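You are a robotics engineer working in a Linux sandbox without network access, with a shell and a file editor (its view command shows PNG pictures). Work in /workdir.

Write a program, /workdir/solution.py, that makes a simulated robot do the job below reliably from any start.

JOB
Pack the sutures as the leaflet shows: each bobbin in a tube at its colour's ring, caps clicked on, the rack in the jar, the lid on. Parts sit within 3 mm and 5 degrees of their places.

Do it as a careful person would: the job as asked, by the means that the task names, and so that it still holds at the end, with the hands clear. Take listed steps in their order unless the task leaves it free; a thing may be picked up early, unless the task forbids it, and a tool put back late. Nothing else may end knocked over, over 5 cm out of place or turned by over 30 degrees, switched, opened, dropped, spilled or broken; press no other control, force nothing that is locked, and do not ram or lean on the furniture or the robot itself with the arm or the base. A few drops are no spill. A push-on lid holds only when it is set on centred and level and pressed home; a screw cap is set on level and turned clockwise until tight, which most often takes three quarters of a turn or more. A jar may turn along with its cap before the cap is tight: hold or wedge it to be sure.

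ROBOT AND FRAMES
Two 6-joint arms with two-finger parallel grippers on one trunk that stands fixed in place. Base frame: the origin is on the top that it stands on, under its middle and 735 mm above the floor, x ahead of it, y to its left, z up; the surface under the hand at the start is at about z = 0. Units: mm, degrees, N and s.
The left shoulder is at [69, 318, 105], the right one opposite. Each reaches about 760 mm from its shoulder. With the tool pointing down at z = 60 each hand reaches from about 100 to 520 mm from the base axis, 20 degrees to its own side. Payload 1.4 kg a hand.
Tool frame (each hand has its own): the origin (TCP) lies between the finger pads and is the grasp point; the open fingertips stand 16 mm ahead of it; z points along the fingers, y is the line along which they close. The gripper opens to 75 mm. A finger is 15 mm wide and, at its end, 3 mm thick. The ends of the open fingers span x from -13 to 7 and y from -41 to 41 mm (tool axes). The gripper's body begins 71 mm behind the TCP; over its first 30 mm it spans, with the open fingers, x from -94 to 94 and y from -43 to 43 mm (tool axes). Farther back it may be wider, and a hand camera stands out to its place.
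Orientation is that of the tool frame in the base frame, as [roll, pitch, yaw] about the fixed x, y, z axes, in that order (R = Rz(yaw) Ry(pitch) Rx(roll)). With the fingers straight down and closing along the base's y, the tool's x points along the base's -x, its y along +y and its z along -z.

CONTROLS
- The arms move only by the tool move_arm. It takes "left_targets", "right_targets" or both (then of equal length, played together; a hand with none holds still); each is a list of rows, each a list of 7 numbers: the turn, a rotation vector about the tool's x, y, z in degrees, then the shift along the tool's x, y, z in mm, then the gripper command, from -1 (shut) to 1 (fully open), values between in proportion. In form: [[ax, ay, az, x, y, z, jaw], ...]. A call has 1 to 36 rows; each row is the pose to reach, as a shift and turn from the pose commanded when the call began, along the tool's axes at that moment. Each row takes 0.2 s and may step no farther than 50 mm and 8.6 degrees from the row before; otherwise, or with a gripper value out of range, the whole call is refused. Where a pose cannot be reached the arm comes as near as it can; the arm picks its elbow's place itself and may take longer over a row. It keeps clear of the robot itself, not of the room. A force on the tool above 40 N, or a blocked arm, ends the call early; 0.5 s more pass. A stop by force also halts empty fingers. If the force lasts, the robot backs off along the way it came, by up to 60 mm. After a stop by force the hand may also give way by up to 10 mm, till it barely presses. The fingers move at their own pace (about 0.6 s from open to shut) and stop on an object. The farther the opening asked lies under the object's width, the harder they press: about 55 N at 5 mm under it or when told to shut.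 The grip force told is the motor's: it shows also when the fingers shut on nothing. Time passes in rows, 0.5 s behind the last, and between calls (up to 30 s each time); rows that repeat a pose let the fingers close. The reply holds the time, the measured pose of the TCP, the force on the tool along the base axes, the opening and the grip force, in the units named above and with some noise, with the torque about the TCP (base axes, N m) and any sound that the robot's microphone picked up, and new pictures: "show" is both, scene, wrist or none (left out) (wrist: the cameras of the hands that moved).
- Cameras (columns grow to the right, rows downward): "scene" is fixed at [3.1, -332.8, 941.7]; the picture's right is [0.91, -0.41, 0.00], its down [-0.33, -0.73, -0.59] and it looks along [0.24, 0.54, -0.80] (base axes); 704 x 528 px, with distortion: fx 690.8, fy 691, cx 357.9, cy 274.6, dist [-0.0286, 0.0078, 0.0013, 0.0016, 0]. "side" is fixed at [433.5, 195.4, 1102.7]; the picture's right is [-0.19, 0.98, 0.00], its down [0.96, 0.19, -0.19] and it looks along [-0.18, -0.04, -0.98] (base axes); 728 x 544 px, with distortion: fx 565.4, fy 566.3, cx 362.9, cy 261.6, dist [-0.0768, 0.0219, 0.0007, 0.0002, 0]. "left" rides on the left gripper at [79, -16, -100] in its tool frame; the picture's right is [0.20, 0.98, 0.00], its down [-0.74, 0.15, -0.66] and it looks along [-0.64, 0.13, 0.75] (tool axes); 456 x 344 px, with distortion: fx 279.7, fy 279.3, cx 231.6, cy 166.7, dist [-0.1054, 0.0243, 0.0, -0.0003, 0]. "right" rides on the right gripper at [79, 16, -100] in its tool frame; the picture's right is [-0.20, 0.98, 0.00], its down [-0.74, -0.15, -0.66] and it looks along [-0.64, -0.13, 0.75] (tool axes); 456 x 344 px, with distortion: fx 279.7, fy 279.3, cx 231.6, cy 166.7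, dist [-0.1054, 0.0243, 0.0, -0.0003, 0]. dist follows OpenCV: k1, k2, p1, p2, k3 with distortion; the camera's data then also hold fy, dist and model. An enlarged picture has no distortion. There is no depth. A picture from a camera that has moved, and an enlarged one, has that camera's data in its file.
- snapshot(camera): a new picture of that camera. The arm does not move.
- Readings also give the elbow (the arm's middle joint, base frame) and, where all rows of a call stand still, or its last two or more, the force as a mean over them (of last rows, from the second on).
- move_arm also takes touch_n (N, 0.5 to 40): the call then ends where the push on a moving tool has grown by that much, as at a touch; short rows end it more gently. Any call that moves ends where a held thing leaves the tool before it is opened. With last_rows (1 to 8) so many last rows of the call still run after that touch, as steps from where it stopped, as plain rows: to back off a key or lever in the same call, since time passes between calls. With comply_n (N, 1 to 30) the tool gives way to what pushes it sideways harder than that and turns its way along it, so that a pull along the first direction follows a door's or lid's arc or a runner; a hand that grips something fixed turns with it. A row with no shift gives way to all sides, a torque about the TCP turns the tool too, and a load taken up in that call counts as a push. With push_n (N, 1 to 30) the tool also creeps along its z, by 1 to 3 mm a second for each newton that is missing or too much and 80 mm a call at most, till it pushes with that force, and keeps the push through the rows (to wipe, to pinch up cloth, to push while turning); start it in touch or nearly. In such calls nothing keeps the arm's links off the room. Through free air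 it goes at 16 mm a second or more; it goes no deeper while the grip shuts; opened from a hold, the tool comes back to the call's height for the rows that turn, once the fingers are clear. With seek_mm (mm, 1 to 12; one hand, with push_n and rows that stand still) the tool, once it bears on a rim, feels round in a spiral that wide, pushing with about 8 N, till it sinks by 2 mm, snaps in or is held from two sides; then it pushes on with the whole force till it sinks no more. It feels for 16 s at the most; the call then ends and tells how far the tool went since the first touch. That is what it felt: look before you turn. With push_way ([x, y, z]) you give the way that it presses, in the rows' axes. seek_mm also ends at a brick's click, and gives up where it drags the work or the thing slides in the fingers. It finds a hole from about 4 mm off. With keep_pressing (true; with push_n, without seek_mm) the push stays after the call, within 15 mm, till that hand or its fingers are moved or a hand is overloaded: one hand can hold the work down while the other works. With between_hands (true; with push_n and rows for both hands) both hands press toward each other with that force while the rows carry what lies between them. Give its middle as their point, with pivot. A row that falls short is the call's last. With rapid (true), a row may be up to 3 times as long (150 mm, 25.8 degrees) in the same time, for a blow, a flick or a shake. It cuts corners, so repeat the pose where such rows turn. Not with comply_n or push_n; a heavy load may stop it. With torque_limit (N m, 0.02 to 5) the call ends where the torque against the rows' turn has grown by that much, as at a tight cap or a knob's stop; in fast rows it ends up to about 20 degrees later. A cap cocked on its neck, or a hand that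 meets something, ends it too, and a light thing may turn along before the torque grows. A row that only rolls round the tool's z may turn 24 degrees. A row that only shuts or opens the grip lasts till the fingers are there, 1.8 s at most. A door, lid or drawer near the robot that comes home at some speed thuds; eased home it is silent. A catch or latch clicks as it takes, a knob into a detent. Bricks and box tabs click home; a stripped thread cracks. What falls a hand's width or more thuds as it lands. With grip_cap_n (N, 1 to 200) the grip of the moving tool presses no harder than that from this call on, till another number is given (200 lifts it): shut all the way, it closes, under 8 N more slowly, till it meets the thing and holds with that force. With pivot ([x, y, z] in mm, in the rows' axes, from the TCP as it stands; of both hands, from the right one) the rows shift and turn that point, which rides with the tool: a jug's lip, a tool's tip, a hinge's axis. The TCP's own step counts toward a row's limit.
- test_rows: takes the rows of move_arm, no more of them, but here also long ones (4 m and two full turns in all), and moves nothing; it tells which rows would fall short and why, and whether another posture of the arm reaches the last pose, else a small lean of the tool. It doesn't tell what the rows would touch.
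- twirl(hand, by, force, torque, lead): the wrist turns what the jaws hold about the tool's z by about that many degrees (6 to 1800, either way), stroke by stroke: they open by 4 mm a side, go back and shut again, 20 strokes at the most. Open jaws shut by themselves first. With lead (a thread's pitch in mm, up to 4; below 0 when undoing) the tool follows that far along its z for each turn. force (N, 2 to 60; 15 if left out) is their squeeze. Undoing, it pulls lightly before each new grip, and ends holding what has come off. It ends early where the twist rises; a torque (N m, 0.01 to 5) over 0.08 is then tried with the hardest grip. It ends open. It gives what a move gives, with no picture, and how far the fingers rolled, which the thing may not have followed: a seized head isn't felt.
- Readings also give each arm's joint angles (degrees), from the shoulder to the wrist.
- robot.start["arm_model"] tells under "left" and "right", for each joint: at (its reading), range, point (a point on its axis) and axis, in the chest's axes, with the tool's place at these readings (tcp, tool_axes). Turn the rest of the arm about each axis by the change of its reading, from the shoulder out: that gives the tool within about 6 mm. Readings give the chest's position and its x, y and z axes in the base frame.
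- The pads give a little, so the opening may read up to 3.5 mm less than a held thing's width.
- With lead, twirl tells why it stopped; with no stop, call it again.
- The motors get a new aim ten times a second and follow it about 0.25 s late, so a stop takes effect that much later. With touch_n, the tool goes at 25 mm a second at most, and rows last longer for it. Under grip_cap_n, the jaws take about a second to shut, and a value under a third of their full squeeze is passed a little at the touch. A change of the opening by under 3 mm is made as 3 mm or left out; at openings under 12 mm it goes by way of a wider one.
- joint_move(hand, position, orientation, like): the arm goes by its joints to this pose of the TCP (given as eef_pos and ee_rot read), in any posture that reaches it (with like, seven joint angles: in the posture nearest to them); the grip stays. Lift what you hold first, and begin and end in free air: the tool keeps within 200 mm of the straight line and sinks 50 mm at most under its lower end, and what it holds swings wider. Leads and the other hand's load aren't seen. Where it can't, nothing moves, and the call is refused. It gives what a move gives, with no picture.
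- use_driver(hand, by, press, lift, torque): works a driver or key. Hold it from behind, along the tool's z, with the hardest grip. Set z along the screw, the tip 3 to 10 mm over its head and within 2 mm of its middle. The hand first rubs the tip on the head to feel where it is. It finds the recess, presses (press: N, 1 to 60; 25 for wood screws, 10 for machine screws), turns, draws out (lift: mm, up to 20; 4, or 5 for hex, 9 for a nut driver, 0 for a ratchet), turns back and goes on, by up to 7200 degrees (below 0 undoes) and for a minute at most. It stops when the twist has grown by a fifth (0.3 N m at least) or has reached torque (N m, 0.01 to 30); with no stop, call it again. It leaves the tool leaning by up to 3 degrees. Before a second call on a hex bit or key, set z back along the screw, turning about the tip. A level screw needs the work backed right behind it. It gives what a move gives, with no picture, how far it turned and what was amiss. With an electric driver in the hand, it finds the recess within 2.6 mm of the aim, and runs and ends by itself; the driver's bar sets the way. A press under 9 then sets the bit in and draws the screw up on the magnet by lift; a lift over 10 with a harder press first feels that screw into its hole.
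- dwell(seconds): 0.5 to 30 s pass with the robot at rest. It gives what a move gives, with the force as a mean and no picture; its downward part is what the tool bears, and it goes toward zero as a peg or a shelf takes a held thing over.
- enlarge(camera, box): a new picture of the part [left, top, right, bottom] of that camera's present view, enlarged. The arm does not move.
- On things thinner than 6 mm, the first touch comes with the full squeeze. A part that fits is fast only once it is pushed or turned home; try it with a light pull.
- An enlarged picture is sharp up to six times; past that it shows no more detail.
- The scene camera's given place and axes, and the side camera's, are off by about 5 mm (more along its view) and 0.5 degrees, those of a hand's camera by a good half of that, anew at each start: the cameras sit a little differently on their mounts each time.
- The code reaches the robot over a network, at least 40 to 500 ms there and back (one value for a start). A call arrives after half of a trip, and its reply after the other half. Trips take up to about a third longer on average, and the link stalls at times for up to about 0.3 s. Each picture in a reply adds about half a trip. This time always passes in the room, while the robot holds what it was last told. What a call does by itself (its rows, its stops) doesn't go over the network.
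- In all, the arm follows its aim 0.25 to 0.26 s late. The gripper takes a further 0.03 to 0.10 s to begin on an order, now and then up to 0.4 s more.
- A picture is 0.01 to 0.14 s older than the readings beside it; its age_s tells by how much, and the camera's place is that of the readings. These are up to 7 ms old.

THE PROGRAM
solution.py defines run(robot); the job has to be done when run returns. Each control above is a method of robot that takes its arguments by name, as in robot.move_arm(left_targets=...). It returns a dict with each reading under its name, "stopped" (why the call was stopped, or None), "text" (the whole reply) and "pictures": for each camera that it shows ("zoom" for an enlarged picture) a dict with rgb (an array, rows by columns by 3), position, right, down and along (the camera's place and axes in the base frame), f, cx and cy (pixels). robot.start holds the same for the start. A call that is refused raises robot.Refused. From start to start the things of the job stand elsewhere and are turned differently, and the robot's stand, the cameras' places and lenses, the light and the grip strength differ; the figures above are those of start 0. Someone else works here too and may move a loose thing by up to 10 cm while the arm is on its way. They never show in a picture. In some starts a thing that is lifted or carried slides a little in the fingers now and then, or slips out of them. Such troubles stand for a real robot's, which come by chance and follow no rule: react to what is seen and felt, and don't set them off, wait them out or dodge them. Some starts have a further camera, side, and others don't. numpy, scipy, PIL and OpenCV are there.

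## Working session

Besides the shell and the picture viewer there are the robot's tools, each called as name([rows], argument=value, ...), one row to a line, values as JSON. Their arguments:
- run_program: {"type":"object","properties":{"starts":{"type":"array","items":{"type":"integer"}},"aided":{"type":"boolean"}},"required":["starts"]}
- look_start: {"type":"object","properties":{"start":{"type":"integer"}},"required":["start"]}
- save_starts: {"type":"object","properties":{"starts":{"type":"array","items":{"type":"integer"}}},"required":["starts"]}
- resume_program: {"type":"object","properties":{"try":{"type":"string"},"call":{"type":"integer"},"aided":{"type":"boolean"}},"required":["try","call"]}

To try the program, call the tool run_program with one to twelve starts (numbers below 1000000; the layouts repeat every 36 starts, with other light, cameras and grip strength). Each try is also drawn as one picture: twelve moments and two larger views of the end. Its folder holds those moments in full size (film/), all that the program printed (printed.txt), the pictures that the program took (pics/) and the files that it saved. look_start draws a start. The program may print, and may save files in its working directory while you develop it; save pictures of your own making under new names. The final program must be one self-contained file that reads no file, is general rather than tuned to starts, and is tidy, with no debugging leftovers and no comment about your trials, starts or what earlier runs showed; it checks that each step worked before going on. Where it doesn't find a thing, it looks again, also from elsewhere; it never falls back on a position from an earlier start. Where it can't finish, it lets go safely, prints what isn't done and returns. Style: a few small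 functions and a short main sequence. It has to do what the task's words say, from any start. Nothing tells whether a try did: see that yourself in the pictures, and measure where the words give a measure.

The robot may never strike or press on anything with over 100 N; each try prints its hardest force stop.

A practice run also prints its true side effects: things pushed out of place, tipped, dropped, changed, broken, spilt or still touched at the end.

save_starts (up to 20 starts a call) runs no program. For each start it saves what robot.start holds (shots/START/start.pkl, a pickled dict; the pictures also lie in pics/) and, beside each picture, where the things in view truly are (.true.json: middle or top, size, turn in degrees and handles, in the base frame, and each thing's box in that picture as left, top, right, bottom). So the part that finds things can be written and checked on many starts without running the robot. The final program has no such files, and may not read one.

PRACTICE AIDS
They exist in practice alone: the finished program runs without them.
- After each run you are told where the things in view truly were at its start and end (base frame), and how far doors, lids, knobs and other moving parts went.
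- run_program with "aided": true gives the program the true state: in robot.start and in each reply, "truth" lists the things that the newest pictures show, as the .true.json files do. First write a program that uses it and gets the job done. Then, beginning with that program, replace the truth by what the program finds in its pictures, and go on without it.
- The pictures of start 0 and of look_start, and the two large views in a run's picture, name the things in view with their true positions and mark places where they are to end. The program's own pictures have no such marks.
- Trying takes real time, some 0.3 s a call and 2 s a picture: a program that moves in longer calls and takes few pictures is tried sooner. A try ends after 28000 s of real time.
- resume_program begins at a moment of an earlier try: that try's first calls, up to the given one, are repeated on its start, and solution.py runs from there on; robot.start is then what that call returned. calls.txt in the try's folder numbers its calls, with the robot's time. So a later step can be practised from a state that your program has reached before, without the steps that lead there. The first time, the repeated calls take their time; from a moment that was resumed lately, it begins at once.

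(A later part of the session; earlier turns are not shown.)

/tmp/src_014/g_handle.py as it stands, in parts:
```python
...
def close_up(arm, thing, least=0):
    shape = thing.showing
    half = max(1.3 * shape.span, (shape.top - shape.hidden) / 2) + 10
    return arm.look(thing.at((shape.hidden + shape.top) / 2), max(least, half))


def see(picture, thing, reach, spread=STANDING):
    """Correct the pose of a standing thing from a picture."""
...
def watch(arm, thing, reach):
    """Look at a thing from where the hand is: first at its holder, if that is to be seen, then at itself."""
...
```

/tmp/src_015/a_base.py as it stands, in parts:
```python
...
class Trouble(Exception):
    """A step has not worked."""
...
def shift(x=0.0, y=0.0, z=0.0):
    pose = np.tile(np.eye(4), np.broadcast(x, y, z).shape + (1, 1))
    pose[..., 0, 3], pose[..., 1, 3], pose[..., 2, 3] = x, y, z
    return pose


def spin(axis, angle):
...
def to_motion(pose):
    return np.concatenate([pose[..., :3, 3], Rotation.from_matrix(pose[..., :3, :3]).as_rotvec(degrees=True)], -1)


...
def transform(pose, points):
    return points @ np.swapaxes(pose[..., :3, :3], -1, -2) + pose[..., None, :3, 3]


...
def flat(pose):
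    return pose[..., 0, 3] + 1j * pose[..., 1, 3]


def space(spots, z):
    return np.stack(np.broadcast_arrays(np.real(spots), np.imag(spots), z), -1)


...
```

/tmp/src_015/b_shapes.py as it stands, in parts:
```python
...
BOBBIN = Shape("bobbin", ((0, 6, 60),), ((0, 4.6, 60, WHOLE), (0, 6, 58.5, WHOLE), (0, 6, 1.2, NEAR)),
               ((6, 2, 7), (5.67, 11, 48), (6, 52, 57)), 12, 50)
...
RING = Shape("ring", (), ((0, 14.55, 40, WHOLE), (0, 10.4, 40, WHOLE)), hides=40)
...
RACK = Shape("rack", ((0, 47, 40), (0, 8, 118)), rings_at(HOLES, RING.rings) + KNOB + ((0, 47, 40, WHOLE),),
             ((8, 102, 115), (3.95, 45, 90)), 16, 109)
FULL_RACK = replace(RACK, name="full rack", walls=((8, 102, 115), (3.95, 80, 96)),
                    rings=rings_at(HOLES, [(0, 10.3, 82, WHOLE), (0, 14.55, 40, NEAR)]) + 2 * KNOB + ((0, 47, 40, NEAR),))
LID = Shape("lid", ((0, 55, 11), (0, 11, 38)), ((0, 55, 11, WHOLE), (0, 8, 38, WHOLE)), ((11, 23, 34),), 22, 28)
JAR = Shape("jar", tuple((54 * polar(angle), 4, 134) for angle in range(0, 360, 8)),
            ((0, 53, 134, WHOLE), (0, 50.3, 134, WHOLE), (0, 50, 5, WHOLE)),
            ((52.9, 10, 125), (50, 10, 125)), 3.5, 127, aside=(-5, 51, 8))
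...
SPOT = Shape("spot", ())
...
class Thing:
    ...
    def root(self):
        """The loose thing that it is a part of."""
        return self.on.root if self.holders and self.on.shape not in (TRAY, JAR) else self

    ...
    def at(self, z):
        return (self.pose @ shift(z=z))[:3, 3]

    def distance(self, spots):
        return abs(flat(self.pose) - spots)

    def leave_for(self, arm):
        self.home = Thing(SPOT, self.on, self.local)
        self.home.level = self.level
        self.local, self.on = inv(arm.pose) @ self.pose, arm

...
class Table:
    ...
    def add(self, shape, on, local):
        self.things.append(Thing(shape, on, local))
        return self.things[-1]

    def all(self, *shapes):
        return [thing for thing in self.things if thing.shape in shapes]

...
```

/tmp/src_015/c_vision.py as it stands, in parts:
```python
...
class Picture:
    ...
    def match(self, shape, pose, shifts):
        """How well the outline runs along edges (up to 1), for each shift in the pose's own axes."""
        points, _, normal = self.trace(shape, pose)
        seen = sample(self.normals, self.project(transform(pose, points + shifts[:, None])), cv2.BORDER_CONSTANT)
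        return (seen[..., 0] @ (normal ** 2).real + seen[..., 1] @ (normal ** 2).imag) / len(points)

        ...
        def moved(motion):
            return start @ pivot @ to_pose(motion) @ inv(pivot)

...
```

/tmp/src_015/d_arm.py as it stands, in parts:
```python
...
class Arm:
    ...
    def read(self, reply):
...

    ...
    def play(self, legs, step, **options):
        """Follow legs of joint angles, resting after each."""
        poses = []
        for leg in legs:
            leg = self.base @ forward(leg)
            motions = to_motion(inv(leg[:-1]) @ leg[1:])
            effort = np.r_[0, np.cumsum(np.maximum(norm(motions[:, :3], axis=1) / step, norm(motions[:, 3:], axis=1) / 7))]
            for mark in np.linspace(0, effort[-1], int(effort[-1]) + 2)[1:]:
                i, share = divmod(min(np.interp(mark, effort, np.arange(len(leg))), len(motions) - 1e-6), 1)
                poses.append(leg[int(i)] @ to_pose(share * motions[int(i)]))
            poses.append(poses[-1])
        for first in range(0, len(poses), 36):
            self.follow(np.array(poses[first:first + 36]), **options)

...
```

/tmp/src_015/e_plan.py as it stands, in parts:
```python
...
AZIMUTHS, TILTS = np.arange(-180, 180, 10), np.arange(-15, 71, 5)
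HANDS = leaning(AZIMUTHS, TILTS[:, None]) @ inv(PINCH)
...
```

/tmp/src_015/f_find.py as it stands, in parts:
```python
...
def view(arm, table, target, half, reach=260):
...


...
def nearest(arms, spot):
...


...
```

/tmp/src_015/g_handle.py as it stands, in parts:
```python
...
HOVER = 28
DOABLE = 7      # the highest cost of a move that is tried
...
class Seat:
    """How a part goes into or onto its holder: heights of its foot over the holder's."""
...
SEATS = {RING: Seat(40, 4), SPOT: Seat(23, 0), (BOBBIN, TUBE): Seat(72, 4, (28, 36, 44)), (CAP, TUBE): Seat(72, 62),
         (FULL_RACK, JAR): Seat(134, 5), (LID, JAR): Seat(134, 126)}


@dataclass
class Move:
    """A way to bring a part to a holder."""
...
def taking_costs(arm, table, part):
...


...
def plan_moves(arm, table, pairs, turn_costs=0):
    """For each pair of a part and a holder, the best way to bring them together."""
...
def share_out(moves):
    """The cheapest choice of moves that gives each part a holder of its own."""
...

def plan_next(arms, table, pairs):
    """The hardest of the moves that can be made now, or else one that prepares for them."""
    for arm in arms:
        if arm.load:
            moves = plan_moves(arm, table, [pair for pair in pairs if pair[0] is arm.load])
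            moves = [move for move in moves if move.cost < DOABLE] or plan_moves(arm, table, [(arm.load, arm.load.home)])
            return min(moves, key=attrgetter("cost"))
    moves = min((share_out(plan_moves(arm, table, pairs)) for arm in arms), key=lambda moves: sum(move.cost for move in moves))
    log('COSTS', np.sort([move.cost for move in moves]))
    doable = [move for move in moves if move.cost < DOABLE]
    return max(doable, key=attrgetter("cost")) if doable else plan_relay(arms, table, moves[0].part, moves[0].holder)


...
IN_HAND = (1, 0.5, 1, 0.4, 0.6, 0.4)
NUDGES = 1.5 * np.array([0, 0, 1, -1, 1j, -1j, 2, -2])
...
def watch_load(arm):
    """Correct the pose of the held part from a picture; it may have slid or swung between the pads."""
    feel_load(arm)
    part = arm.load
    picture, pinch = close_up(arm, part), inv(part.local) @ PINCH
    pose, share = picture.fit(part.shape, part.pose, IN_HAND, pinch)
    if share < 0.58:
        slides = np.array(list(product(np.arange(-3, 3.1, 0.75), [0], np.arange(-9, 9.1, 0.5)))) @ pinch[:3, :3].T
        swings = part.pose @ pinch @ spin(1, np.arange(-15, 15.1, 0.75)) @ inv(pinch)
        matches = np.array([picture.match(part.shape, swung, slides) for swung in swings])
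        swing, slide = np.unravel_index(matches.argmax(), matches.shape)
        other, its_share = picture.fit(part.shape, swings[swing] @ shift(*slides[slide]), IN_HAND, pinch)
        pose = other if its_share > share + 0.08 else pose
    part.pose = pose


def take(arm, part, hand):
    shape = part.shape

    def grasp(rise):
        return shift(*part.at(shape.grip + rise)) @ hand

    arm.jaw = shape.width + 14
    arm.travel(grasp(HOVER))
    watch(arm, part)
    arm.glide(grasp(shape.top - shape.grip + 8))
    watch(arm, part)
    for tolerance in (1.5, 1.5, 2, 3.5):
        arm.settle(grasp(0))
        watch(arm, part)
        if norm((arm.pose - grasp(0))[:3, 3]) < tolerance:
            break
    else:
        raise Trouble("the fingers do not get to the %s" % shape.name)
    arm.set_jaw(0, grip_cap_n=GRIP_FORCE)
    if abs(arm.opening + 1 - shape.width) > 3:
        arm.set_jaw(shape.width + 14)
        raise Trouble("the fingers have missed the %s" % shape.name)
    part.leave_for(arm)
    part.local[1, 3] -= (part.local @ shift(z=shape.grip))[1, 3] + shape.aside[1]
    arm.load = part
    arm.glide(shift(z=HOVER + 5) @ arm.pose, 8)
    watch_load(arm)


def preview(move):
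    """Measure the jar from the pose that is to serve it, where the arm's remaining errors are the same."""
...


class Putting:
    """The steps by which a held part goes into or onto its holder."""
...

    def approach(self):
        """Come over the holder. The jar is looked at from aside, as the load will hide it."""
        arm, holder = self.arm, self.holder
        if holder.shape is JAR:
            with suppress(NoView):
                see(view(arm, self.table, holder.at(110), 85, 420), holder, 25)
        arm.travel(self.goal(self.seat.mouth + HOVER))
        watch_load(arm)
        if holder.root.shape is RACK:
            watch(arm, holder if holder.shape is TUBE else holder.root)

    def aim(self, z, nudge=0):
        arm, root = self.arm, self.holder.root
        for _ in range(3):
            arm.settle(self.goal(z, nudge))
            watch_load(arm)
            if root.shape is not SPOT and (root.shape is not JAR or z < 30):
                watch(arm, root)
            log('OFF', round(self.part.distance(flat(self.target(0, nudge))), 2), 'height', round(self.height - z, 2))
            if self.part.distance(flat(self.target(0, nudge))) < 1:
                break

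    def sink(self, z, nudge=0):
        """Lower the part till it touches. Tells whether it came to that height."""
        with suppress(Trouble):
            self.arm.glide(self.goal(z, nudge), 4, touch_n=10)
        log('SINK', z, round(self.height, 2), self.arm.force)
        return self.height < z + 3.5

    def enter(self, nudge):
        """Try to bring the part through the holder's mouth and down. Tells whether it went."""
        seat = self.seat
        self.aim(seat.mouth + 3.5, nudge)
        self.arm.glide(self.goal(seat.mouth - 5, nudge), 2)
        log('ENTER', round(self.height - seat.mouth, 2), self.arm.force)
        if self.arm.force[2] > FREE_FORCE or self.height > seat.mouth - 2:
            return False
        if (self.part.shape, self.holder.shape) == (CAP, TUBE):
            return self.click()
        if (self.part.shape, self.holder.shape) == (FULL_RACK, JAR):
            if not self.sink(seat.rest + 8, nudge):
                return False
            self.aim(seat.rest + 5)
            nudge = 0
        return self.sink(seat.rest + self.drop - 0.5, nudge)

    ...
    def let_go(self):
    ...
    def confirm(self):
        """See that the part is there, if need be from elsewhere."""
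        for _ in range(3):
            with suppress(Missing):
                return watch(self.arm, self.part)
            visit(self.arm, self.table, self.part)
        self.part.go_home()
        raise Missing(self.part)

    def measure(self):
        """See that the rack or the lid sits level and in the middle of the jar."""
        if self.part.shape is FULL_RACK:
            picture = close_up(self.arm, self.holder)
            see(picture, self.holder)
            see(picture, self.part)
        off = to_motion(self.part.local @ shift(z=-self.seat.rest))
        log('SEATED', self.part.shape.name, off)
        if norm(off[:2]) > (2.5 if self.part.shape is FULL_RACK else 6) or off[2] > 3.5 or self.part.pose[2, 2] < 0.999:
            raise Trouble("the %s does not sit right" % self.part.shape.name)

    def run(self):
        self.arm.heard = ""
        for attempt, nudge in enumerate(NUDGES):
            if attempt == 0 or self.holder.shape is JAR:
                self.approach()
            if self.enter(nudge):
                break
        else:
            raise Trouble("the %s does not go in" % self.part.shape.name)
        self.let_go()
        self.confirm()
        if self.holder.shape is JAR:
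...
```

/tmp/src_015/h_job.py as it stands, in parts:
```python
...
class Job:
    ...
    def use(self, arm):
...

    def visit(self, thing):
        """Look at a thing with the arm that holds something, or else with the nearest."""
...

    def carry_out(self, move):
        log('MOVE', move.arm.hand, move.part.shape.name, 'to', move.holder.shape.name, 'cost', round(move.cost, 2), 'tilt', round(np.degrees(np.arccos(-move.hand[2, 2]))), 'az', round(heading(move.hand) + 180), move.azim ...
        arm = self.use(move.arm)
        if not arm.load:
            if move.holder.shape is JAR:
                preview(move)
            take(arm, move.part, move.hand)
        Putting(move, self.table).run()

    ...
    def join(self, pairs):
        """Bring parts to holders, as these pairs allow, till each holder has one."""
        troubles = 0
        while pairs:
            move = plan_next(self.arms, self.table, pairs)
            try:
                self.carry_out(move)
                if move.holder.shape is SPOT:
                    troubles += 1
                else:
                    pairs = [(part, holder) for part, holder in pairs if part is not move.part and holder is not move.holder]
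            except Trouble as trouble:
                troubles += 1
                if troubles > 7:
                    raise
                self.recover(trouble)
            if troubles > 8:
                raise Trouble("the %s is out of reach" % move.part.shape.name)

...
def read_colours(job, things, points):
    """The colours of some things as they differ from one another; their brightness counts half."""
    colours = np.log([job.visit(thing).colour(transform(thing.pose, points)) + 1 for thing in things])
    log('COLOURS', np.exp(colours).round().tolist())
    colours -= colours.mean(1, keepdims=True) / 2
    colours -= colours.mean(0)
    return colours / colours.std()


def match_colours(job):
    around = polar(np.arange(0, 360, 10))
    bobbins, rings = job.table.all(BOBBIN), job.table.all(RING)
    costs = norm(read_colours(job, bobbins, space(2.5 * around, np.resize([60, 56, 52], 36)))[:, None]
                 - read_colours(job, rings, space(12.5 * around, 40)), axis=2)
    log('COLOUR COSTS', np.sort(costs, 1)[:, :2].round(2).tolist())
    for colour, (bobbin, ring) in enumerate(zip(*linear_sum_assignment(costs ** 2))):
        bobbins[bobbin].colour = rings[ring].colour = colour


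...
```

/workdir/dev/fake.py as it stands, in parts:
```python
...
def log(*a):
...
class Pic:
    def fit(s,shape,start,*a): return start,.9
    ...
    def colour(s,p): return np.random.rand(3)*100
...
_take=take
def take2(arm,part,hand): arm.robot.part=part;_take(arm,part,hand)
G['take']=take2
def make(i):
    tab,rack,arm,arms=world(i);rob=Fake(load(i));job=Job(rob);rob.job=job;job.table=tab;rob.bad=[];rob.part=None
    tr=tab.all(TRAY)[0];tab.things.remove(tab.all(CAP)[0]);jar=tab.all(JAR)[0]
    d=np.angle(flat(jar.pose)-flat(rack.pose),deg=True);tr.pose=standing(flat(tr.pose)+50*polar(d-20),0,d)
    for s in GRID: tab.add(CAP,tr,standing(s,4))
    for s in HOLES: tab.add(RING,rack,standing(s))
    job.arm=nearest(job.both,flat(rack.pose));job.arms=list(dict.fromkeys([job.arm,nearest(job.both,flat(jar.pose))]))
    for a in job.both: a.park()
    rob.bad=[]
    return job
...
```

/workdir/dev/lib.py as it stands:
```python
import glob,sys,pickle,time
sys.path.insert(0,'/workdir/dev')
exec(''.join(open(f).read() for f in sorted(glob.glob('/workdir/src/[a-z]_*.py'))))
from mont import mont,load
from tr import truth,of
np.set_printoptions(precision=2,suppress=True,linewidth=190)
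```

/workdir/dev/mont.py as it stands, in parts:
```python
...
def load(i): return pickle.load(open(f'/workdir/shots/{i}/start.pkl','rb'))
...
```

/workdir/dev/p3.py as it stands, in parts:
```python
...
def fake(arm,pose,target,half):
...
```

```bash
cd /workdir && python - <<'EOF'
import re
def sub(f, a, b, n=1):
    s=open(f).read(); assert s.count(a)==n,(f,a,s.count(a)); open(f,'w').write(s.replace(a,b))
# 1 easing
sub('src/d_arm.py','''        """Follow legs of joint angles, resting after each."""''','''        """Follow legs of joint angles, easing into and out of each."""''')
sub('src/d_arm.py','''            for mark in np.linspace(0, effort[-1], int(effort[-1]) + 2)[1:]:''',
'''            for mark in effort[-1] * np.sin(np.linspace(0, np.pi / 2, int(1.6 * effort[-1]) + 2)[1:]) ** 2:''')
g='src/g_handle.py'
# 3 wide search
sub(g,'''        slides = np.array(list(product(np.arange(-3, 3.1, 0.75), [0], np.arange(-9, 9.1, 0.5)))) @ pinch[:3, :3].T
        swings = part.pose @ pinch @ spin(1, np.arange(-15, 15.1, 0.75)) @ inv(pinch)
        matches = np.array([picture.match(part.shape, swung, slides) for swung in swings])
        swing, slide = np.unravel_index(matches.argmax(), matches.shape)
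        other, its_share = picture.fit(part.shape, swings[swing] @ shift(*slides[slide]), IN_HAND, pinch)
        pose = other if its_share > share + 0.08 else pose
''','''        angles = np.arange(-15, 15.1, 0.75)
        across, down = np.array(list(product(np.arange(-3, 3.1, 0.75), np.arange(-12, 4.1, 0.5)))).T
        slides = np.outer(across, np.cross(pinch[:3, 1], [0, 0, 1])) + space(0, down)
        swings = part.pose @ pinch @ spin(1, angles) @ inv(pinch)
        doubt = np.add.outer(0.01 * abs(angles), 0.02 * abs(across))
        matches = np.array([picture.match(part.shape, swung, slides) for swung in swings]) - doubt
        swing, slide = np.unravel_index(matches.argmax(), matches.shape)
        other, its_share = picture.fit(part.shape, swings[swing] @ shift(*slides[slide]), IN_HAND, pinch)
        pose = other if its_share - doubt[swing, slide] > share + 0.05 else pose
''')
# 2 take
sub(g,'''def take(arm, part, hand):
    shape = part.shape
''','''def take(arm, part, hand, lift):
    shape = part.shape
    slack = 5 if shape is JAR else 0    # any bit of its wall will do
''')
sub(g,'''[:3, 3]) < tolerance:
            break
    else:
        raise Trouble("the fingers do not get''','''[:3, 3]) < tolerance + slack:
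            break
    else:
        raise Trouble("the fingers do not get''')
sub(g,'''    part.leave_for(arm)
''','''    with suppress(Missing):
        watch(arm, part)
    part.leave_for(arm)
''')
sub(g,'''shift(z=HOVER + 5) @ arm.pose, 8)''','''shift(z=lift) @ arm.pose, 8)''')
sub(g,'''self.height < z + 3.5''','''self.height < z + 7''')
# 4 active arm
sub(g,'''def plan_next(arms, table, pairs):
    """The hardest of the moves that can be made now, or else one that prepares for them."""
    for arm in arms:
        if arm.load:
            moves = plan_moves(arm, table, [pair for pair in pairs if pair[0] is arm.load])
            moves = [move for move in moves if move.cost < DOABLE] or plan_moves(arm, table, [(arm.load, arm.load.home)])
            return min(moves, key=attrgetter("cost"))
    moves = min((share_out(plan_moves(arm, table, pairs)) for arm in arms), key=lambda moves: sum(move.cost for move in moves))
''','''def plan_trim(arm, table, rack, jar):
    """A move that shifts the rack in the jar, with a hand so steep that its camera looks down on the rim."""
    costs = taking_costs(arm, table, rack) + abs(TILTS[:, None] + 5) / 8
    tilt, azimuth = np.unravel_index(costs.argmin(), costs.shape)
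    return Move(costs.min(), arm, rack, jar, TRIM, HANDS[tilt, azimuth], AZIMUTHS[azimuth], 0)


def plan_next(arms, active, table, pairs):
    """The hardest of the moves that can be made now, or else one that prepares for them."""
    if active.load:
        moves = plan_moves(active, table, [pair for pair in pairs if pair[0] is active.load])
        moves = [move for move in moves if move.cost < DOABLE] or plan_moves(active, table, [(active.load, active.load.home)])
        return min(moves, key=attrgetter("cost"))
    part, holder = pairs[0]
    if part.shape is FULL_RACK and part.on is holder:
        return plan_trim(nearest(arms, flat(holder.pose)), table, part, holder)
    moves = min((share_out(plan_moves(arm, table, pairs)) for arm in arms),
                key=lambda moves: sum(move.cost for move in moves) + 0.5 * (moves[0].arm is not active))
''')
sub(g,'''(LID, JAR): Seat(134, 126)}
''','''(LID, JAR): Seat(134, 126)}
TRIM = Seat(5, 5)       # for a rack that is in the jar already
''')
sub(g,'''        if holder.shape is JAR:
            with suppress(NoView):
                see(view(arm, self.table, holder.at(110), 85, 420), holder, 25)
''','''        if holder.shape is JAR:
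            previewed = holder.pose
            with suppress(NoView):
                see(view(arm, self.table, holder.at(110), 85, 420), holder, 25)
            if first and holder.distance(flat(previewed)) < 6:
                holder.pose = previewed
''')
sub(g,'''    def approach(self):
        """Come over the holder. The jar is looked at from aside, as the load will hide it."""''','''    def approach(self, first):
        """Come over the holder. The load will hide the jar, so a look from aside tells whether that has moved."""''')
sub(g,'''            if root.shape is not SPOT and (root.shape is not JAR or z < 30):''','''            if root.shape is RACK or self.seat is TRIM:''')
sub(g,'''        if (self.part.shape, self.holder.shape) == (FULL_RACK, JAR):
            if not self.sink(seat.rest + 8, nudge):
                return False
            self.aim(seat.rest + 5)
            nudge = 0
''','')
sub(g,'''        if self.part.shape is FULL_RACK:
            picture = close_up(self.arm, self.holder)
            see(picture, self.holder)
            see(picture, self.part)
        off = to_motion(self.part.local @ shift(z=-self.seat.rest))
        log('SEATED', self.part.shape.name, off)
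        if norm(off[:2]) > (2.5 if self.part.shape is FULL_RACK else 6) or off[2] > 3.5 or self.part.pose[2, 2] < 0.999:
            raise Trouble("the %s does not sit right" % self.part.shape.name)

    def run(self):
        self.arm.heard = ""
        for attempt, nudge in enumerate(NUDGES):
            if attempt == 0 or self.holder.shape is JAR:
                self.approach()
            if self.enter(nudge):
                break
        else:
            raise Trouble("the %s does not go in" % self.part.shape.name)
        self.let_go()
''','''        part, jar = self.part, self.holder
        if part.shape is FULL_RACK:
            see(visit(self.arm, self.table, jar), part)
        off = part.at(part.shape.top) - jar.at(self.seat.rest + part.shape.top)
        log('SEATED', part.shape.name, off, np.degrees(part.pose[:2, 2]))
        if norm(off[:2]) > (1.5 if part.shape is FULL_RACK else 6) or off[2] > 3.5 or part.pose[2, 2] < 0.999:
            raise Trouble("the %s does not sit right" % part.shape.name)

    def insert(self):
        for attempt, nudge in enumerate(NUDGES):
            if attempt == 0 or self.holder.shape is JAR:
                self.approach(attempt == 0)
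            if self.enter(nudge):
                return
        raise Trouble("the %s does not go in" % self.part.shape.name)

    def run(self):
        self.arm.heard = ""
        if self.seat is TRIM:
            self.aim(self.seat.rest + 4)
            self.sink(self.seat.rest - 0.5)
        else:
            self.insert()
        self.let_go()
''')
h='src/h_job.py'
sub(h,'''            if move.holder.shape is JAR:
                preview(move)
            take(arm, move.part, move.hand)''','''            if move.holder.shape is JAR and move.seat is not TRIM:
                preview(move)
            take(arm, move.part, move.hand, 4 if move.seat is TRIM else HOVER + 5)''')
sub(h,'plan_next(self.arms, self.table, pairs)','plan_next(self.arms, self.arm, self.table, pairs)')
sub(h,'''their brightness counts half."""
    colours = np.log([job.visit(thing).colour(transform(thing.pose, points)) + 1 for thing in things])
    log('COLOURS', np.exp(colours).round().tolist())
    colours -= colours.mean(1, keepdims=True) / 2
''','''their brightness counts little."""
    colours = np.array([visit(job.arm, job.table, thing).colour(transform(thing.pose, points)) for thing in things])
    log('COLOURS', colours.round().tolist())
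    colours -= 0.85 * colours.mean(1, keepdims=True)
''')
sub(h,'''job.table.all(BOBBIN), job.table.all(RING)
''','''job.table.all(BOBBIN), job.table.all(RING)
    job.use(nearest(job.arms, flat(rings[0].root.pose)))
''')
EOF
./build.sh dev/debug.py; cd dev; (timeout 550 python fake.py 0 14 &  timeout 550 python fake.py 9 27; wait)
```

```text
1417 solution.pyTraceback (most recent call last):
  File "/workdir/dev/fake.py", line 53, in <module>
    for name,step in STEPS[1:]: step(job)
                                ~~~~^^^^^
  File "<string>", line 1317, in place_tubes
  File "<string>", line 1248, in join
  File "<string>", line 1214, in carry_out
TypeError: take2() takes 3 positional arguments but 4 were given
Traceback (most recent call last):
  File "/workdir/dev/fake.py", line 53, in <module>
    for name,step in STEPS[1:]: step(job)
                                ~~~~^^^^^
  File "<string>", line 1317, in place_tubes
  File "<string>", line 1248, in join
  File "<string>", line 1214, in carry_out
TypeError: take2() takes 3 positional arguments but 4 were given
```

```bash
cd /workdir/dev && sed -i 's/def take2(arm,part,hand): arm.robot.part=part;_take(arm,part,hand)/def take2(arm,part,*a): arm.robot.part=part;_take(arm,part,*a)/' fake.py && cat >> fake.py <<'EOF'
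EOF
python - <<'EOF'
s=open('/workdir/dev/fake.py').read()
s=s.replace("def make(i):","""_measure=Putting.measure
def measure2(s):
    if s.part.shape is FULL_RACK and s.seat is not TRIM: s.part.pose=shift(2,1)@s.part.pose
    _measure(s)
Putting.measure=measure2
def make(i):""")
open('/workdir/dev/fake.py','w').write(s)
EOF
(timeout 550 python fake.py 0 14 26 &  timeout 550 python fake.py 9 27 30; wait)
```

```text
0  275 13 s ['right full rack to jar cost 0.38 tilt 35', 'the full rack does not sit right', 'right full rack to jar cost 1.72 tilt 5', 'right lid to jar cost 0.03 tilt 25'] []
9  271 14 s ['right full rack to jar cost 0.38 tilt 35', 'the full rack does not sit right', 'right full rack to jar cost 2.63 tilt 15', 'right lid to jar cost 0.03 tilt 25'] []
27  284 11 s ['right tube to ring cost 5.16 tilt 15', 'right jar to spot cost 1.99 tilt 40', 'right full rack to jar cost 1.26 tilt 35', 'the full rack does not sit right', 'right full rack to jar cost 1.55 tilt 0', 'right lid to jar cost 0.1 tilt 25'] []
14  294 13 s ['right rack to spot cost 1.55 tilt 25', 'right jar to spot cost 2.28 tilt 60', 'right full rack to jar cost 0.24 tilt 30', 'the full rack does not sit right', 'right full rack to jar cost 1.37 tilt 5', 'right lid to jar cost 0.02 tilt 20'] []
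30  282 13 s ['right jar to spot cost 1.4 tilt 40', 'right full rack to jar cost 0.99 tilt 40', 'the full rack does not sit right', 'right full rack to jar cost 3.81 tilt 25', 'right lid to jar cost 0.09 tilt 30'] []
26  283 12 s ['right jar to spot cost 2.65 tilt 60', 'right full rack to jar cost 0.33 tilt 30', 'the full rack does not sit right', 'right full rack to jar cost 1.82 tilt 5', 'right lid to jar cost 0.04 tilt 25'] []
```

run_program(starts=[9,14,15,24,29,30,11,16], aided=true)

```text
start 9: the program ran to its end; ended at 1483 s after 838 calls; force stops 0; side effects: none; picture: runs/016_start9/film.png
truly, at the start (base frame, mm): tube rack middle [206.0, 200.0, 59.0], turned 154.0 degrees; suture tube middle [358.0, 418.0, 41.0], turned 10.0 degrees; suture bobbin middle [236.0, 382.0, 35.0], turned 8.0 degrees; suture tube middle [365.0, 379.0, 41.0], turned 10.0 degrees; suture bobbin middle [220.0, 501.0, 35.0], turned 8.0 degrees; suture tube middle [372.0, 339.0, 41.0], turned 10.0 degrees; suture bobbin middle [246.0, 303.0, 35.0], turned 8.0 degrees; suture tube middle [379.0, 300.0, 41.0], turned 10.0 degrees; suture bobbin middle [225.0, 461.0, 35.0], turned 8.0 degrees; suture tube middle [385.0, 260.0, 41.0], turned 10.0 degrees; suture bobbin middle [241.0, 342.0, 35.0], turned 8.0 degrees; suture tube middle [392.0, 221.0, 41.0], turned 10.0 degrees; suture bobbin middle [230.0, 422.0, 35.0], turned 8.0 degrees; soaking jar middle [451.0, -133.0, 67.0], turned -167.0 degrees; steel lid middle [379.0, 111.0, 19.0], turned -8.0 degrees; tube cap middle [200.0, 42.0, 12.0], turned -25.0 degrees
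truly, at the end (base frame, mm): tube rack middle [450.0, -132.0, 64.0], turned 103.0 degrees; suture tube middle [420.0, -139.0, 45.0], turned -151.0 degrees; suture tube middle [428.0, -109.0, 45.0], turned -71.0 degrees; suture bobbin middle [461.0, -102.0, 43.0], turned 174.0 degrees; suture tube middle [460.0, -102.0, 45.0], turned -141.0 degrees; suture bobbin middle [428.0, -109.0, 43.0], turned -86.0 degrees; suture tube middle [481.0, -125.0, 45.0], turned -136.0 degrees; suture bobbin middle [420.0, -139.0, 43.0], turned -134.0 degrees; suture tube middle [472.0, -156.0, 45.0], turned -24.0 degrees; suture tube middle [441.0, -162.0, 45.0], turned -52.0 degrees; suture bobbin middle [471.0, -156.0, 43.0], turned 171.0 degrees; soaking jar middle [451.0, -133.0, 67.0], turned -167.0 degrees; steel lid middle [450.0, -134.0, 145.0], turned -32.0 degrees; tube cap middle [460.0, -102.0, 78.0], turned -77.0 degrees; tube cap middle [481.0, -125.0, 78.0], turned 14.0 degrees; tube cap middle [472.0, -156.0, 78.0], turned -36.0 degrees

start 14: the program ran to its end; ended at 1759 s after 926 calls; force stops 0; side effects: none; picture: runs/016_start14/film.png
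truly, at the start (base frame, mm): tube rack middle [375.0, -89.0, 59.0], turned -1.0 degrees; suture tube middle [295.0, 150.0, 41.0], turned 49.0 degrees; suture bobbin middle [176.0, -133.0, 35.0], turned 16.0 degrees; suture tube middle [325.0, 124.0, 41.0], turned 49.0 degrees; suture bobbin middle [142.0, -18.0, 35.0], turned 16.0 degrees; suture tube middle [355.0, 97.0, 41.0], turned 49.0 degrees; suture bobbin middle [198.0, -210.0, 35.0], turned 16.0 degrees; suture tube middle [386.0, 71.0, 41.0], turned 49.0 degrees; suture bobbin middle [153.0, -57.0, 35.0], turned 16.0 degrees; suture tube middle [416.0, 45.0, 41.0], turned 49.0 degrees; suture bobbin middle [187.0, -172.0, 35.0], turned 16.0 degrees; suture tube middle [446.0, 18.0, 41.0], turned 49.0 degrees; suture bobbin middle [165.0, -95.0, 35.0], turned 16.0 degrees; soaking jar middle [718.0, -307.0, 67.0], turned -98.0 degrees; steel lid middle [552.0, -169.0, 19.0], turned 46.0 degrees; tube cap middle [441.0, -299.0, 12.0], turned 48.0 degrees
truly, at the end (base frame, mm): tube rack middle [301.0, 4.0, 64.0], turned -103.0 degrees; suture tube middle [311.0, -26.0, 45.0], turned 68.0 degrees; suture bobbin middle [270.0, 10.0, 43.0], turned -3.0 degrees; suture tube middle [292.0, 34.0, 45.0], turned -63.0 degrees; suture bobbin middle [279.0, -18.0, 43.0], turned -1.0 degrees; suture tube middle [270.0, 11.0, 45.0], turned -48.0 degrees; suture bobbin middle [311.0, -26.0, 43.0], turned 117.0 degrees; suture tube middle [332.0, -3.0, 45.0], turned -144.0 degrees; suture bobbin middle [332.0, -3.0, 43.0], turned 29.0 degrees; suture tube middle [280.0, -19.0, 45.0], turned 14.0 degrees; suture bobbin middle [323.0, 27.0, 43.0], turned -7.0 degrees; suture tube middle [323.0, 27.0, 45.0],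 turned -96.0 degrees; suture bobbin middle [293.0, 34.0, 43.0], turned -57.0 degrees; soaking jar middle [301.0, 6.0, 67.0], turned -84.0 degrees; steel lid middle [300.0, 5.0, 145.0], turned 84.0 degrees; tube cap middle [332.0, -3.0, 78.0], turned 78.0 degrees

start 15: the program ran to its end; ended at 635 s after 245 calls; force stops 0; side effects: none; picture: runs/016_start15/film.png
truly, at the start (base frame, mm): tube rack middle [270.0, 199.0, 59.0], turned 4.0 degrees; suture tube middle [427.0, 564.0, 41.0], turned -13.0 degrees; suture bobbin middle [185.0, 406.0, 35.0], turned -15.0 degrees; suture tube middle [418.0, 525.0, 41.0], turned -13.0 degrees; suture bobbin middle [216.0, 522.0, 35.0], turned -15.0 degrees; suture tube middle [409.0, 487.0, 41.0], turned -13.0 degrees; suture bobbin middle [164.0, 329.0, 35.0], turned -15.0 degrees; suture tube middle [400.0, 448.0, 41.0], turned -13.0 degrees; suture bobbin middle [206.0, 483.0, 35.0], turned -15.0 degrees; suture tube middle [390.0, 409.0, 41.0], turned -13.0 degrees; suture bobbin middle [175.0, 368.0, 35.0], turned -15.0 degrees; suture tube middle [381.0, 370.0, 41.0], turned -13.0 degrees; suture bobbin middle [196.0, 445.0, 35.0], turned -15.0 degrees; soaking jar middle [402.0, -193.0, 67.0], turned 49.0 degrees; steel lid middle [426.0, 188.0, 19.0], turned -3.0 degrees; tube cap middle [163.0, 62.0, 12.0], turned -2.0 degrees
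truly, at the end (base frame, mm): tube rack middle [269.0, 199.0, 59.0], turned 3.0 degrees; suture tube middle [428.0, 564.0, 41.0], turned -13.0 degrees; suture bobbin middle [185.0, 406.0, 35.0], turned -15.0 degrees; suture tube middle [418.0, 526.0, 41.0], turned -13.0 degrees; suture bobbin middle [216.0, 522.0, 35.0], turned -15.0 degrees; suture tube middle [271.0, 167.0, 40.0], turned -124.0 degrees; suture bobbin middle [164.0, 329.0, 35.0], turned -15.0 degrees; suture tube middle [400.0, 448.0, 41.0], turned -13.0 degrees; suture bobbin middle [206.0, 483.0, 35.0], turned -15.0 degrees; suture tube middle [297.0, 185.0, 40.0], turned 7.0 degrees; suture bobbin middle [175.0, 368.0, 35.0], turned -15.0 degrees; suture tube middle [295.0, 216.0, 40.0], turned 66.0 degrees; suture bobbin middle [196.0, 445.0, 35.0], turned -15.0 degrees; soaking jar middle [402.0, -193.0, 67.0], turned 49.0 degrees; steel lid middle [426.0, 188.0, 19.0], turned -3.0 degrees; tube cap middle [163.0, 62.0, 12.0], turned -2.0 degrees
Stopped: the block of tubes is not where it was. Not done: the tubes in the rack, the bobbins in the tubes, the caps on the tubes, the rack in the jar, the lid on the jar.

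start 24: the program ran to its end; ended at 1120 s after 712 calls; force stops 0; side effects: none; picture: runs/016_start24/film.png
truly, at the start (base frame, mm): tube rack middle [356.0, -237.0, 59.0], turned -45.0 degrees; suture tube middle [229.0, 90.0, 41.0], turned 27.0 degrees; suture bobbin middle [161.0, -194.0, 35.0], turned 29.0 degrees; suture tube middle [247.0, 55.0, 41.0], turned 27.0 degrees; suture bobbin middle [103.0, -89.0, 35.0], turned 29.0 degrees; suture tube middle [265.0, 19.0, 41.0], turned 27.0 degrees; suture bobbin middle [200.0, -264.0, 35.0], turned 29.0 degrees; suture tube middle [283.0, -17.0, 41.0], turned 27.0 degrees; suture bobbin middle [122.0, -124.0, 35.0], turned 29.0 degrees; suture tube middle [301.0, -53.0, 41.0], turned 27.0 degrees; suture bobbin middle [180.0, -229.0, 35.0], turned 29.0 degrees; suture tube middle [319.0, -88.0, 41.0], turned 27.0 degrees; suture bobbin middle [141.0, -159.0, 35.0], turned 29.0 degrees; soaking jar middle [583.0, -330.0, 67.0], turned 28.0 degrees; steel lid middle [466.0, -120.0, 19.0], turned 137.0 degrees; tube cap middle [362.0, -422.0, 12.0], turned 65.0 degrees
truly, at the end (base frame, mm): tube rack middle [584.0, -330.0, 64.0], turned -55.0 degrees; suture tube middle [555.0, -316.0, 45.0], turned -8.0 degrees; suture bobbin middle [556.0, -348.0, 43.0], turned 50.0 degrees; suture tube middle [557.0, -348.0, 45.0], turned -25.0 degrees; suture bobbin middle [587.0, -362.0, 43.0], turned -9.0 degrees; suture tube middle [582.0, -298.0, 45.0], turned -105.0 degrees; suture bobbin middle [613.0, -344.0, 43.0], turned 98.0 degrees; suture tube middle [586.0, -362.0, 45.0], turned 66.0 degrees; suture bobbin middle [610.0, -312.0, 43.0], turned -65.0 degrees; suture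 tube middle [610.0, -312.0, 45.0], turned -28.0 degrees; suture bobbin middle [582.0, -299.0, 43.0], turned 29.0 degrees; suture tube middle [613.0, -344.0, 45.0], turned -64.0 degrees; suture bobbin middle [556.0, -315.0, 43.0], turned -24.0 degrees; soaking jar middle [584.0, -330.0, 67.0], turned 28.0 degrees; steel lid middle [585.0, -331.0, 145.0], turned 119.0 degrees; tube cap middle [586.0, -362.0, 78.0], turned 45.0 degrees

start 29: the program ran to its end; ended at 1371 s after 740 calls; force stops 0; side effects: none; picture: runs/016_start29/film.png
truly, at the start (base frame, mm): tube rack middle [304.0, 237.0, 59.0], turned 108.0 degrees; suture tube middle [424.0, 533.0, 41.0], turned -13.0 degrees; suture bobbin middle [174.0, 377.0, 35.0], turned -9.0 degrees; suture tube middle [415.0, 494.0, 41.0], turned -13.0 degrees; suture bobbin middle [193.0, 495.0, 35.0], turned -9.0 degrees; suture tube middle [406.0, 455.0, 41.0], turned -13.0 degrees; suture bobbin middle [161.0, 298.0, 35.0], turned -9.0 degrees; suture tube middle [397.0, 416.0, 41.0], turned -13.0 degrees; suture bobbin middle [186.0, 455.0, 35.0], turned -9.0 degrees; suture tube middle [388.0, 377.0, 41.0], turned -13.0 degrees; suture bobbin middle [167.0, 337.0, 35.0], turned -9.0 degrees; suture tube middle [379.0, 338.0, 41.0], turned -13.0 degrees; suture bobbin middle [180.0, 416.0, 35.0], turned -9.0 degrees; soaking jar middle [517.0, -80.0, 67.0], turned 59.0 degrees; steel lid middle [402.0, 70.0, 19.0], turned -6.0 degrees; tube cap middle [203.0, 79.0, 12.0], turned -12.0 degrees
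truly, at the end (base frame, mm): tube rack middle [517.0, -80.0, 64.0], turned 58.0 degrees; suture tube middle [490.0, -63.0, 45.0], turned -88.0 degrees; suture bobbin middle [544.0, -96.0, 43.0], turned -73.0 degrees; suture tube middle [518.0, -49.0, 45.0], turned -164.0 degrees; suture bobbin middle [545.0, -66.0, 43.0], turned -147.0 degrees; suture tube middle [545.0, -66.0, 45.0], turned -132.0 degrees; suture bobbin middle [518.0, -49.0, 43.0], turned -29.0 degrees; suture tube middle [544.0, -97.0, 45.0], turned -57.0 degrees; suture bobbin middle [490.0, -64.0, 43.0], turned -127.0 degrees; suture tube middle [490.0, -95.0, 45.0], turned -144.0 degrees; suture bobbin middle [490.0, -95.0, 43.0], turned -159.0 degrees; suture tube middle [516.0, -112.0, 45.0], turned -65.0 degrees; suture bobbin middle [515.0, -112.0, 43.0], turned -139.0 degrees; soaking jar middle [517.0, -80.0, 67.0], turned 59.0 degrees; steel lid middle [517.0, -79.0, 145.0], turned -27.0 degrees; tube cap middle [545.0, -66.0, 78.0], turned 29.0 degrees

start 30: the program ran to its end; ended at 1440 s after 729 calls; force stops 0; side effects: none; picture: runs/016_start30/film.png
truly, at the start (base frame, mm): tube rack middle [303.0, -112.0, 59.0], turned 130.0 degrees; suture tube middle [276.0, 103.0, 41.0], turned 47.0 degrees; suture bobbin middle [202.0, -185.0, 35.0], turned 32.0 degrees; suture tube middle [305.0, 76.0, 41.0], turned 47.0 degrees; suture bobbin middle [138.0, -84.0, 35.0], turned 32.0 degrees; suture tube middle [335.0, 48.0, 41.0], turned 47.0 degrees; suture bobbin middle [245.0, -253.0, 35.0], turned 32.0 degrees; suture tube middle [364.0, 21.0, 41.0], turned 47.0 degrees; suture bobbin middle [159.0, -118.0, 35.0], turned 32.0 degrees;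 suture tube middle [393.0, -6.0, 41.0], turned 47.0 degrees; suture bobbin middle [224.0, -219.0, 35.0], turned 32.0 degrees; suture tube middle [422.0, -34.0, 41.0], turned 47.0 degrees; suture bobbin middle [181.0, -151.0, 35.0], turned 32.0 degrees; soaking jar middle [628.0, -289.0, 67.0], turned -75.0 degrees; steel lid middle [504.0, -162.0, 19.0], turned -165.0 degrees; tube cap middle [342.0, -320.0, 12.0], turned 56.0 degrees
truly, at the end (base frame, mm): tube rack middle [594.0, -291.0, 64.0], turned 90.0 degrees; suture tube middle [579.0, -264.0, 45.0], turned -60.0 degrees; suture bobbin middle [627.0, -292.0, 43.0], turned -16.0 degrees; suture tube middle [579.0, -319.0, 45.0], turned 37.0 degrees; suture bobbin middle [610.0, -263.0, 43.0], turned -68.0 degrees; suture tube middle [610.0, -318.0, 45.0], turned 79.0 degrees; suture bobbin middle [579.0, -263.0, 43.0], turned -69.0 degrees; suture tube middle [611.0, -264.0, 45.0], turned -74.0 degrees; suture bobbin middle [562.0, -291.0, 43.0], turned 14.0 degrees; suture tube middle [626.0, -291.0, 45.0], turned -30.0 degrees; suture bobbin middle [579.0, -318.0, 43.0], turned 22.0 degrees; suture tube middle [562.0, -291.0, 45.0], turned -33.0 degrees; suture bobbin middle [610.0, -319.0, 43.0], turned 32.0 degrees; soaking jar middle [596.0, -291.0, 67.0], turned -69.0 degrees; steel lid middle [596.0, -290.0, 145.0], turned 176.0 degrees; tube cap middle [579.0, -264.0, 78.0], turned 126.0 degrees

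start 11: the program ran to its end; ended at 1264 s after 723 calls; force stops 0; side effects: none; picture: runs/016_start11/film.png
truly, at the start (base frame, mm): tube rack middle [202.0, 181.0, 59.0], turned 107.0 degrees; suture tube middle [341.0, 488.0, 41.0], turned -8.0 degrees; suture bobbin middle [215.0, 367.0, 35.0], turned 8.0 degrees; suture tube middle [335.0, 448.0, 41.0], turned -8.0 degrees; suture bobbin middle [198.0, 486.0, 35.0], turned 8.0 degrees; suture tube middle [330.0, 409.0, 41.0], turned -8.0 degrees; suture bobbin middle [226.0, 288.0, 35.0], turned 8.0 degrees; suture tube middle [324.0, 369.0, 41.0], turned -8.0 degrees; suture bobbin middle [204.0, 447.0, 35.0], turned 8.0 degrees; suture tube middle [319.0, 330.0, 41.0], turned -8.0 degrees; suture bobbin middle [220.0, 328.0, 35.0], turned 8.0 degrees; suture tube middle [313.0, 290.0, 41.0], turned -8.0 degrees; suture bobbin middle [209.0, 407.0, 35.0], turned 8.0 degrees; soaking jar middle [465.0, -167.0, 67.0], turned -134.0 degrees; steel lid middle [368.0, 46.0, 19.0], turned -2.0 degrees; tube cap middle [184.0, 29.0, 12.0], turned -11.0 degrees
truly, at the end (base frame, mm): tube rack middle [465.0, -168.0, 64.0], turned 58.0 degrees; suture tube middle [493.0, -154.0, 45.0], turned -165.0 degrees; suture bobbin middle [491.0, -186.0, 43.0], turned -171.0 degrees; suture tube middle [464.0, -200.0, 45.0], turned -65.0 degrees; suture bobbin middle [493.0, -155.0, 43.0], turned -120.0 degrees; suture tube middle [437.0, -183.0, 45.0], turned -148.0 degrees; suture bobbin middle [466.0, -137.0, 43.0], turned -91.0 degrees; suture tube middle [438.0, -152.0, 45.0], turned -95.0 degrees; suture bobbin middle [439.0, -152.0, 43.0], turned -103.0 degrees; suture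 tube middle [491.0, -185.0, 45.0], turned -5.0 degrees; suture bobbin middle [438.0, -183.0, 43.0], turned -109.0 degrees; suture tube middle [466.0, -137.0, 45.0], turned -77.0 degrees; suture bobbin middle [464.0, -200.0, 43.0], turned -27.0 degrees; soaking jar middle [466.0, -167.0, 67.0], turned -135.0 degrees; steel lid middle [465.0, -168.0, 145.0], turned -31.0 degrees; tube cap middle [466.0, -137.0, 78.0], turned -30.0 degrees

start 16: the program ran to its end; ended at 1574 s after 707 calls; force stops 0; side effects: none; picture: runs/016_start16/film.png
truly, at the start (base frame, mm): tube rack middle [261.0, 110.0, 59.0], turned 32.0 degrees; suture tube middle [408.0, 469.0, 41.0], turned -10.0 degrees; suture bobbin middle [205.0, 319.0, 35.0], turned -7.0 degrees; suture tube middle [402.0, 429.0, 41.0], turned -10.0 degrees; suture bobbin middle [220.0, 438.0, 35.0], turned -7.0 degrees; suture tube middle [395.0, 390.0, 41.0], turned -10.0 degrees; suture bobbin middle [195.0, 240.0, 35.0], turned -7.0 degrees; suture tube middle [388.0, 350.0, 41.0], turned -10.0 degrees; suture bobbin middle [215.0, 398.0, 35.0], turned -7.0 degrees; suture tube middle [382.0, 311.0, 41.0], turned -10.0 degrees; suture bobbin middle [200.0, 279.0, 35.0], turned -7.0 degrees; suture tube middle [375.0, 271.0, 41.0], turned -10.0 degrees; suture bobbin middle [210.0, 359.0, 35.0], turned -7.0 degrees; soaking jar middle [465.0, -212.0, 67.0], turned 167.0 degrees; steel lid middle [434.0, 100.0, 19.0], turned 17.0 degrees; tube cap middle [176.0, -63.0, 12.0], turned 16.0 degrees
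truly, at the end (base frame, mm): tube rack middle [465.0, -213.0, 64.0], turned -19.0 degrees; suture tube middle [444.0, -190.0, 45.0], turned -68.0 degrees; suture bobbin middle [456.0, -244.0, 43.0], turned -121.0 degrees; suture tube middle [475.0, -183.0, 45.0], turned -132.0 degrees; suture bobbin middle [486.0, -237.0, 43.0], turned 141.0 degrees; suture tube middle [496.0, -207.0, 45.0], turned 170.0 degrees; suture bobbin middle [496.0, -207.0, 43.0], turned -113.0 degrees; suture tube middle [455.0, -243.0, 45.0], turned -76.0 degrees; suture bobbin middle [474.0, -183.0, 43.0], turned -170.0 degrees; suture tube middle [434.0, -219.0, 45.0], turned -139.0 degrees; suture bobbin middle [444.0, -189.0, 43.0], turned -83.0 degrees; suture tube middle [485.0, -237.0, 45.0], turned -21.0 degrees; suture bobbin middle [434.0, -218.0, 43.0], turned -124.0 degrees; soaking jar middle [465.0, -212.0, 67.0], turned 167.0 degrees; steel lid middle [464.0, -212.0, 145.0], turned -23.0 degrees; tube cap middle [485.0, -237.0, 78.0], turned -4.0 degrees
```

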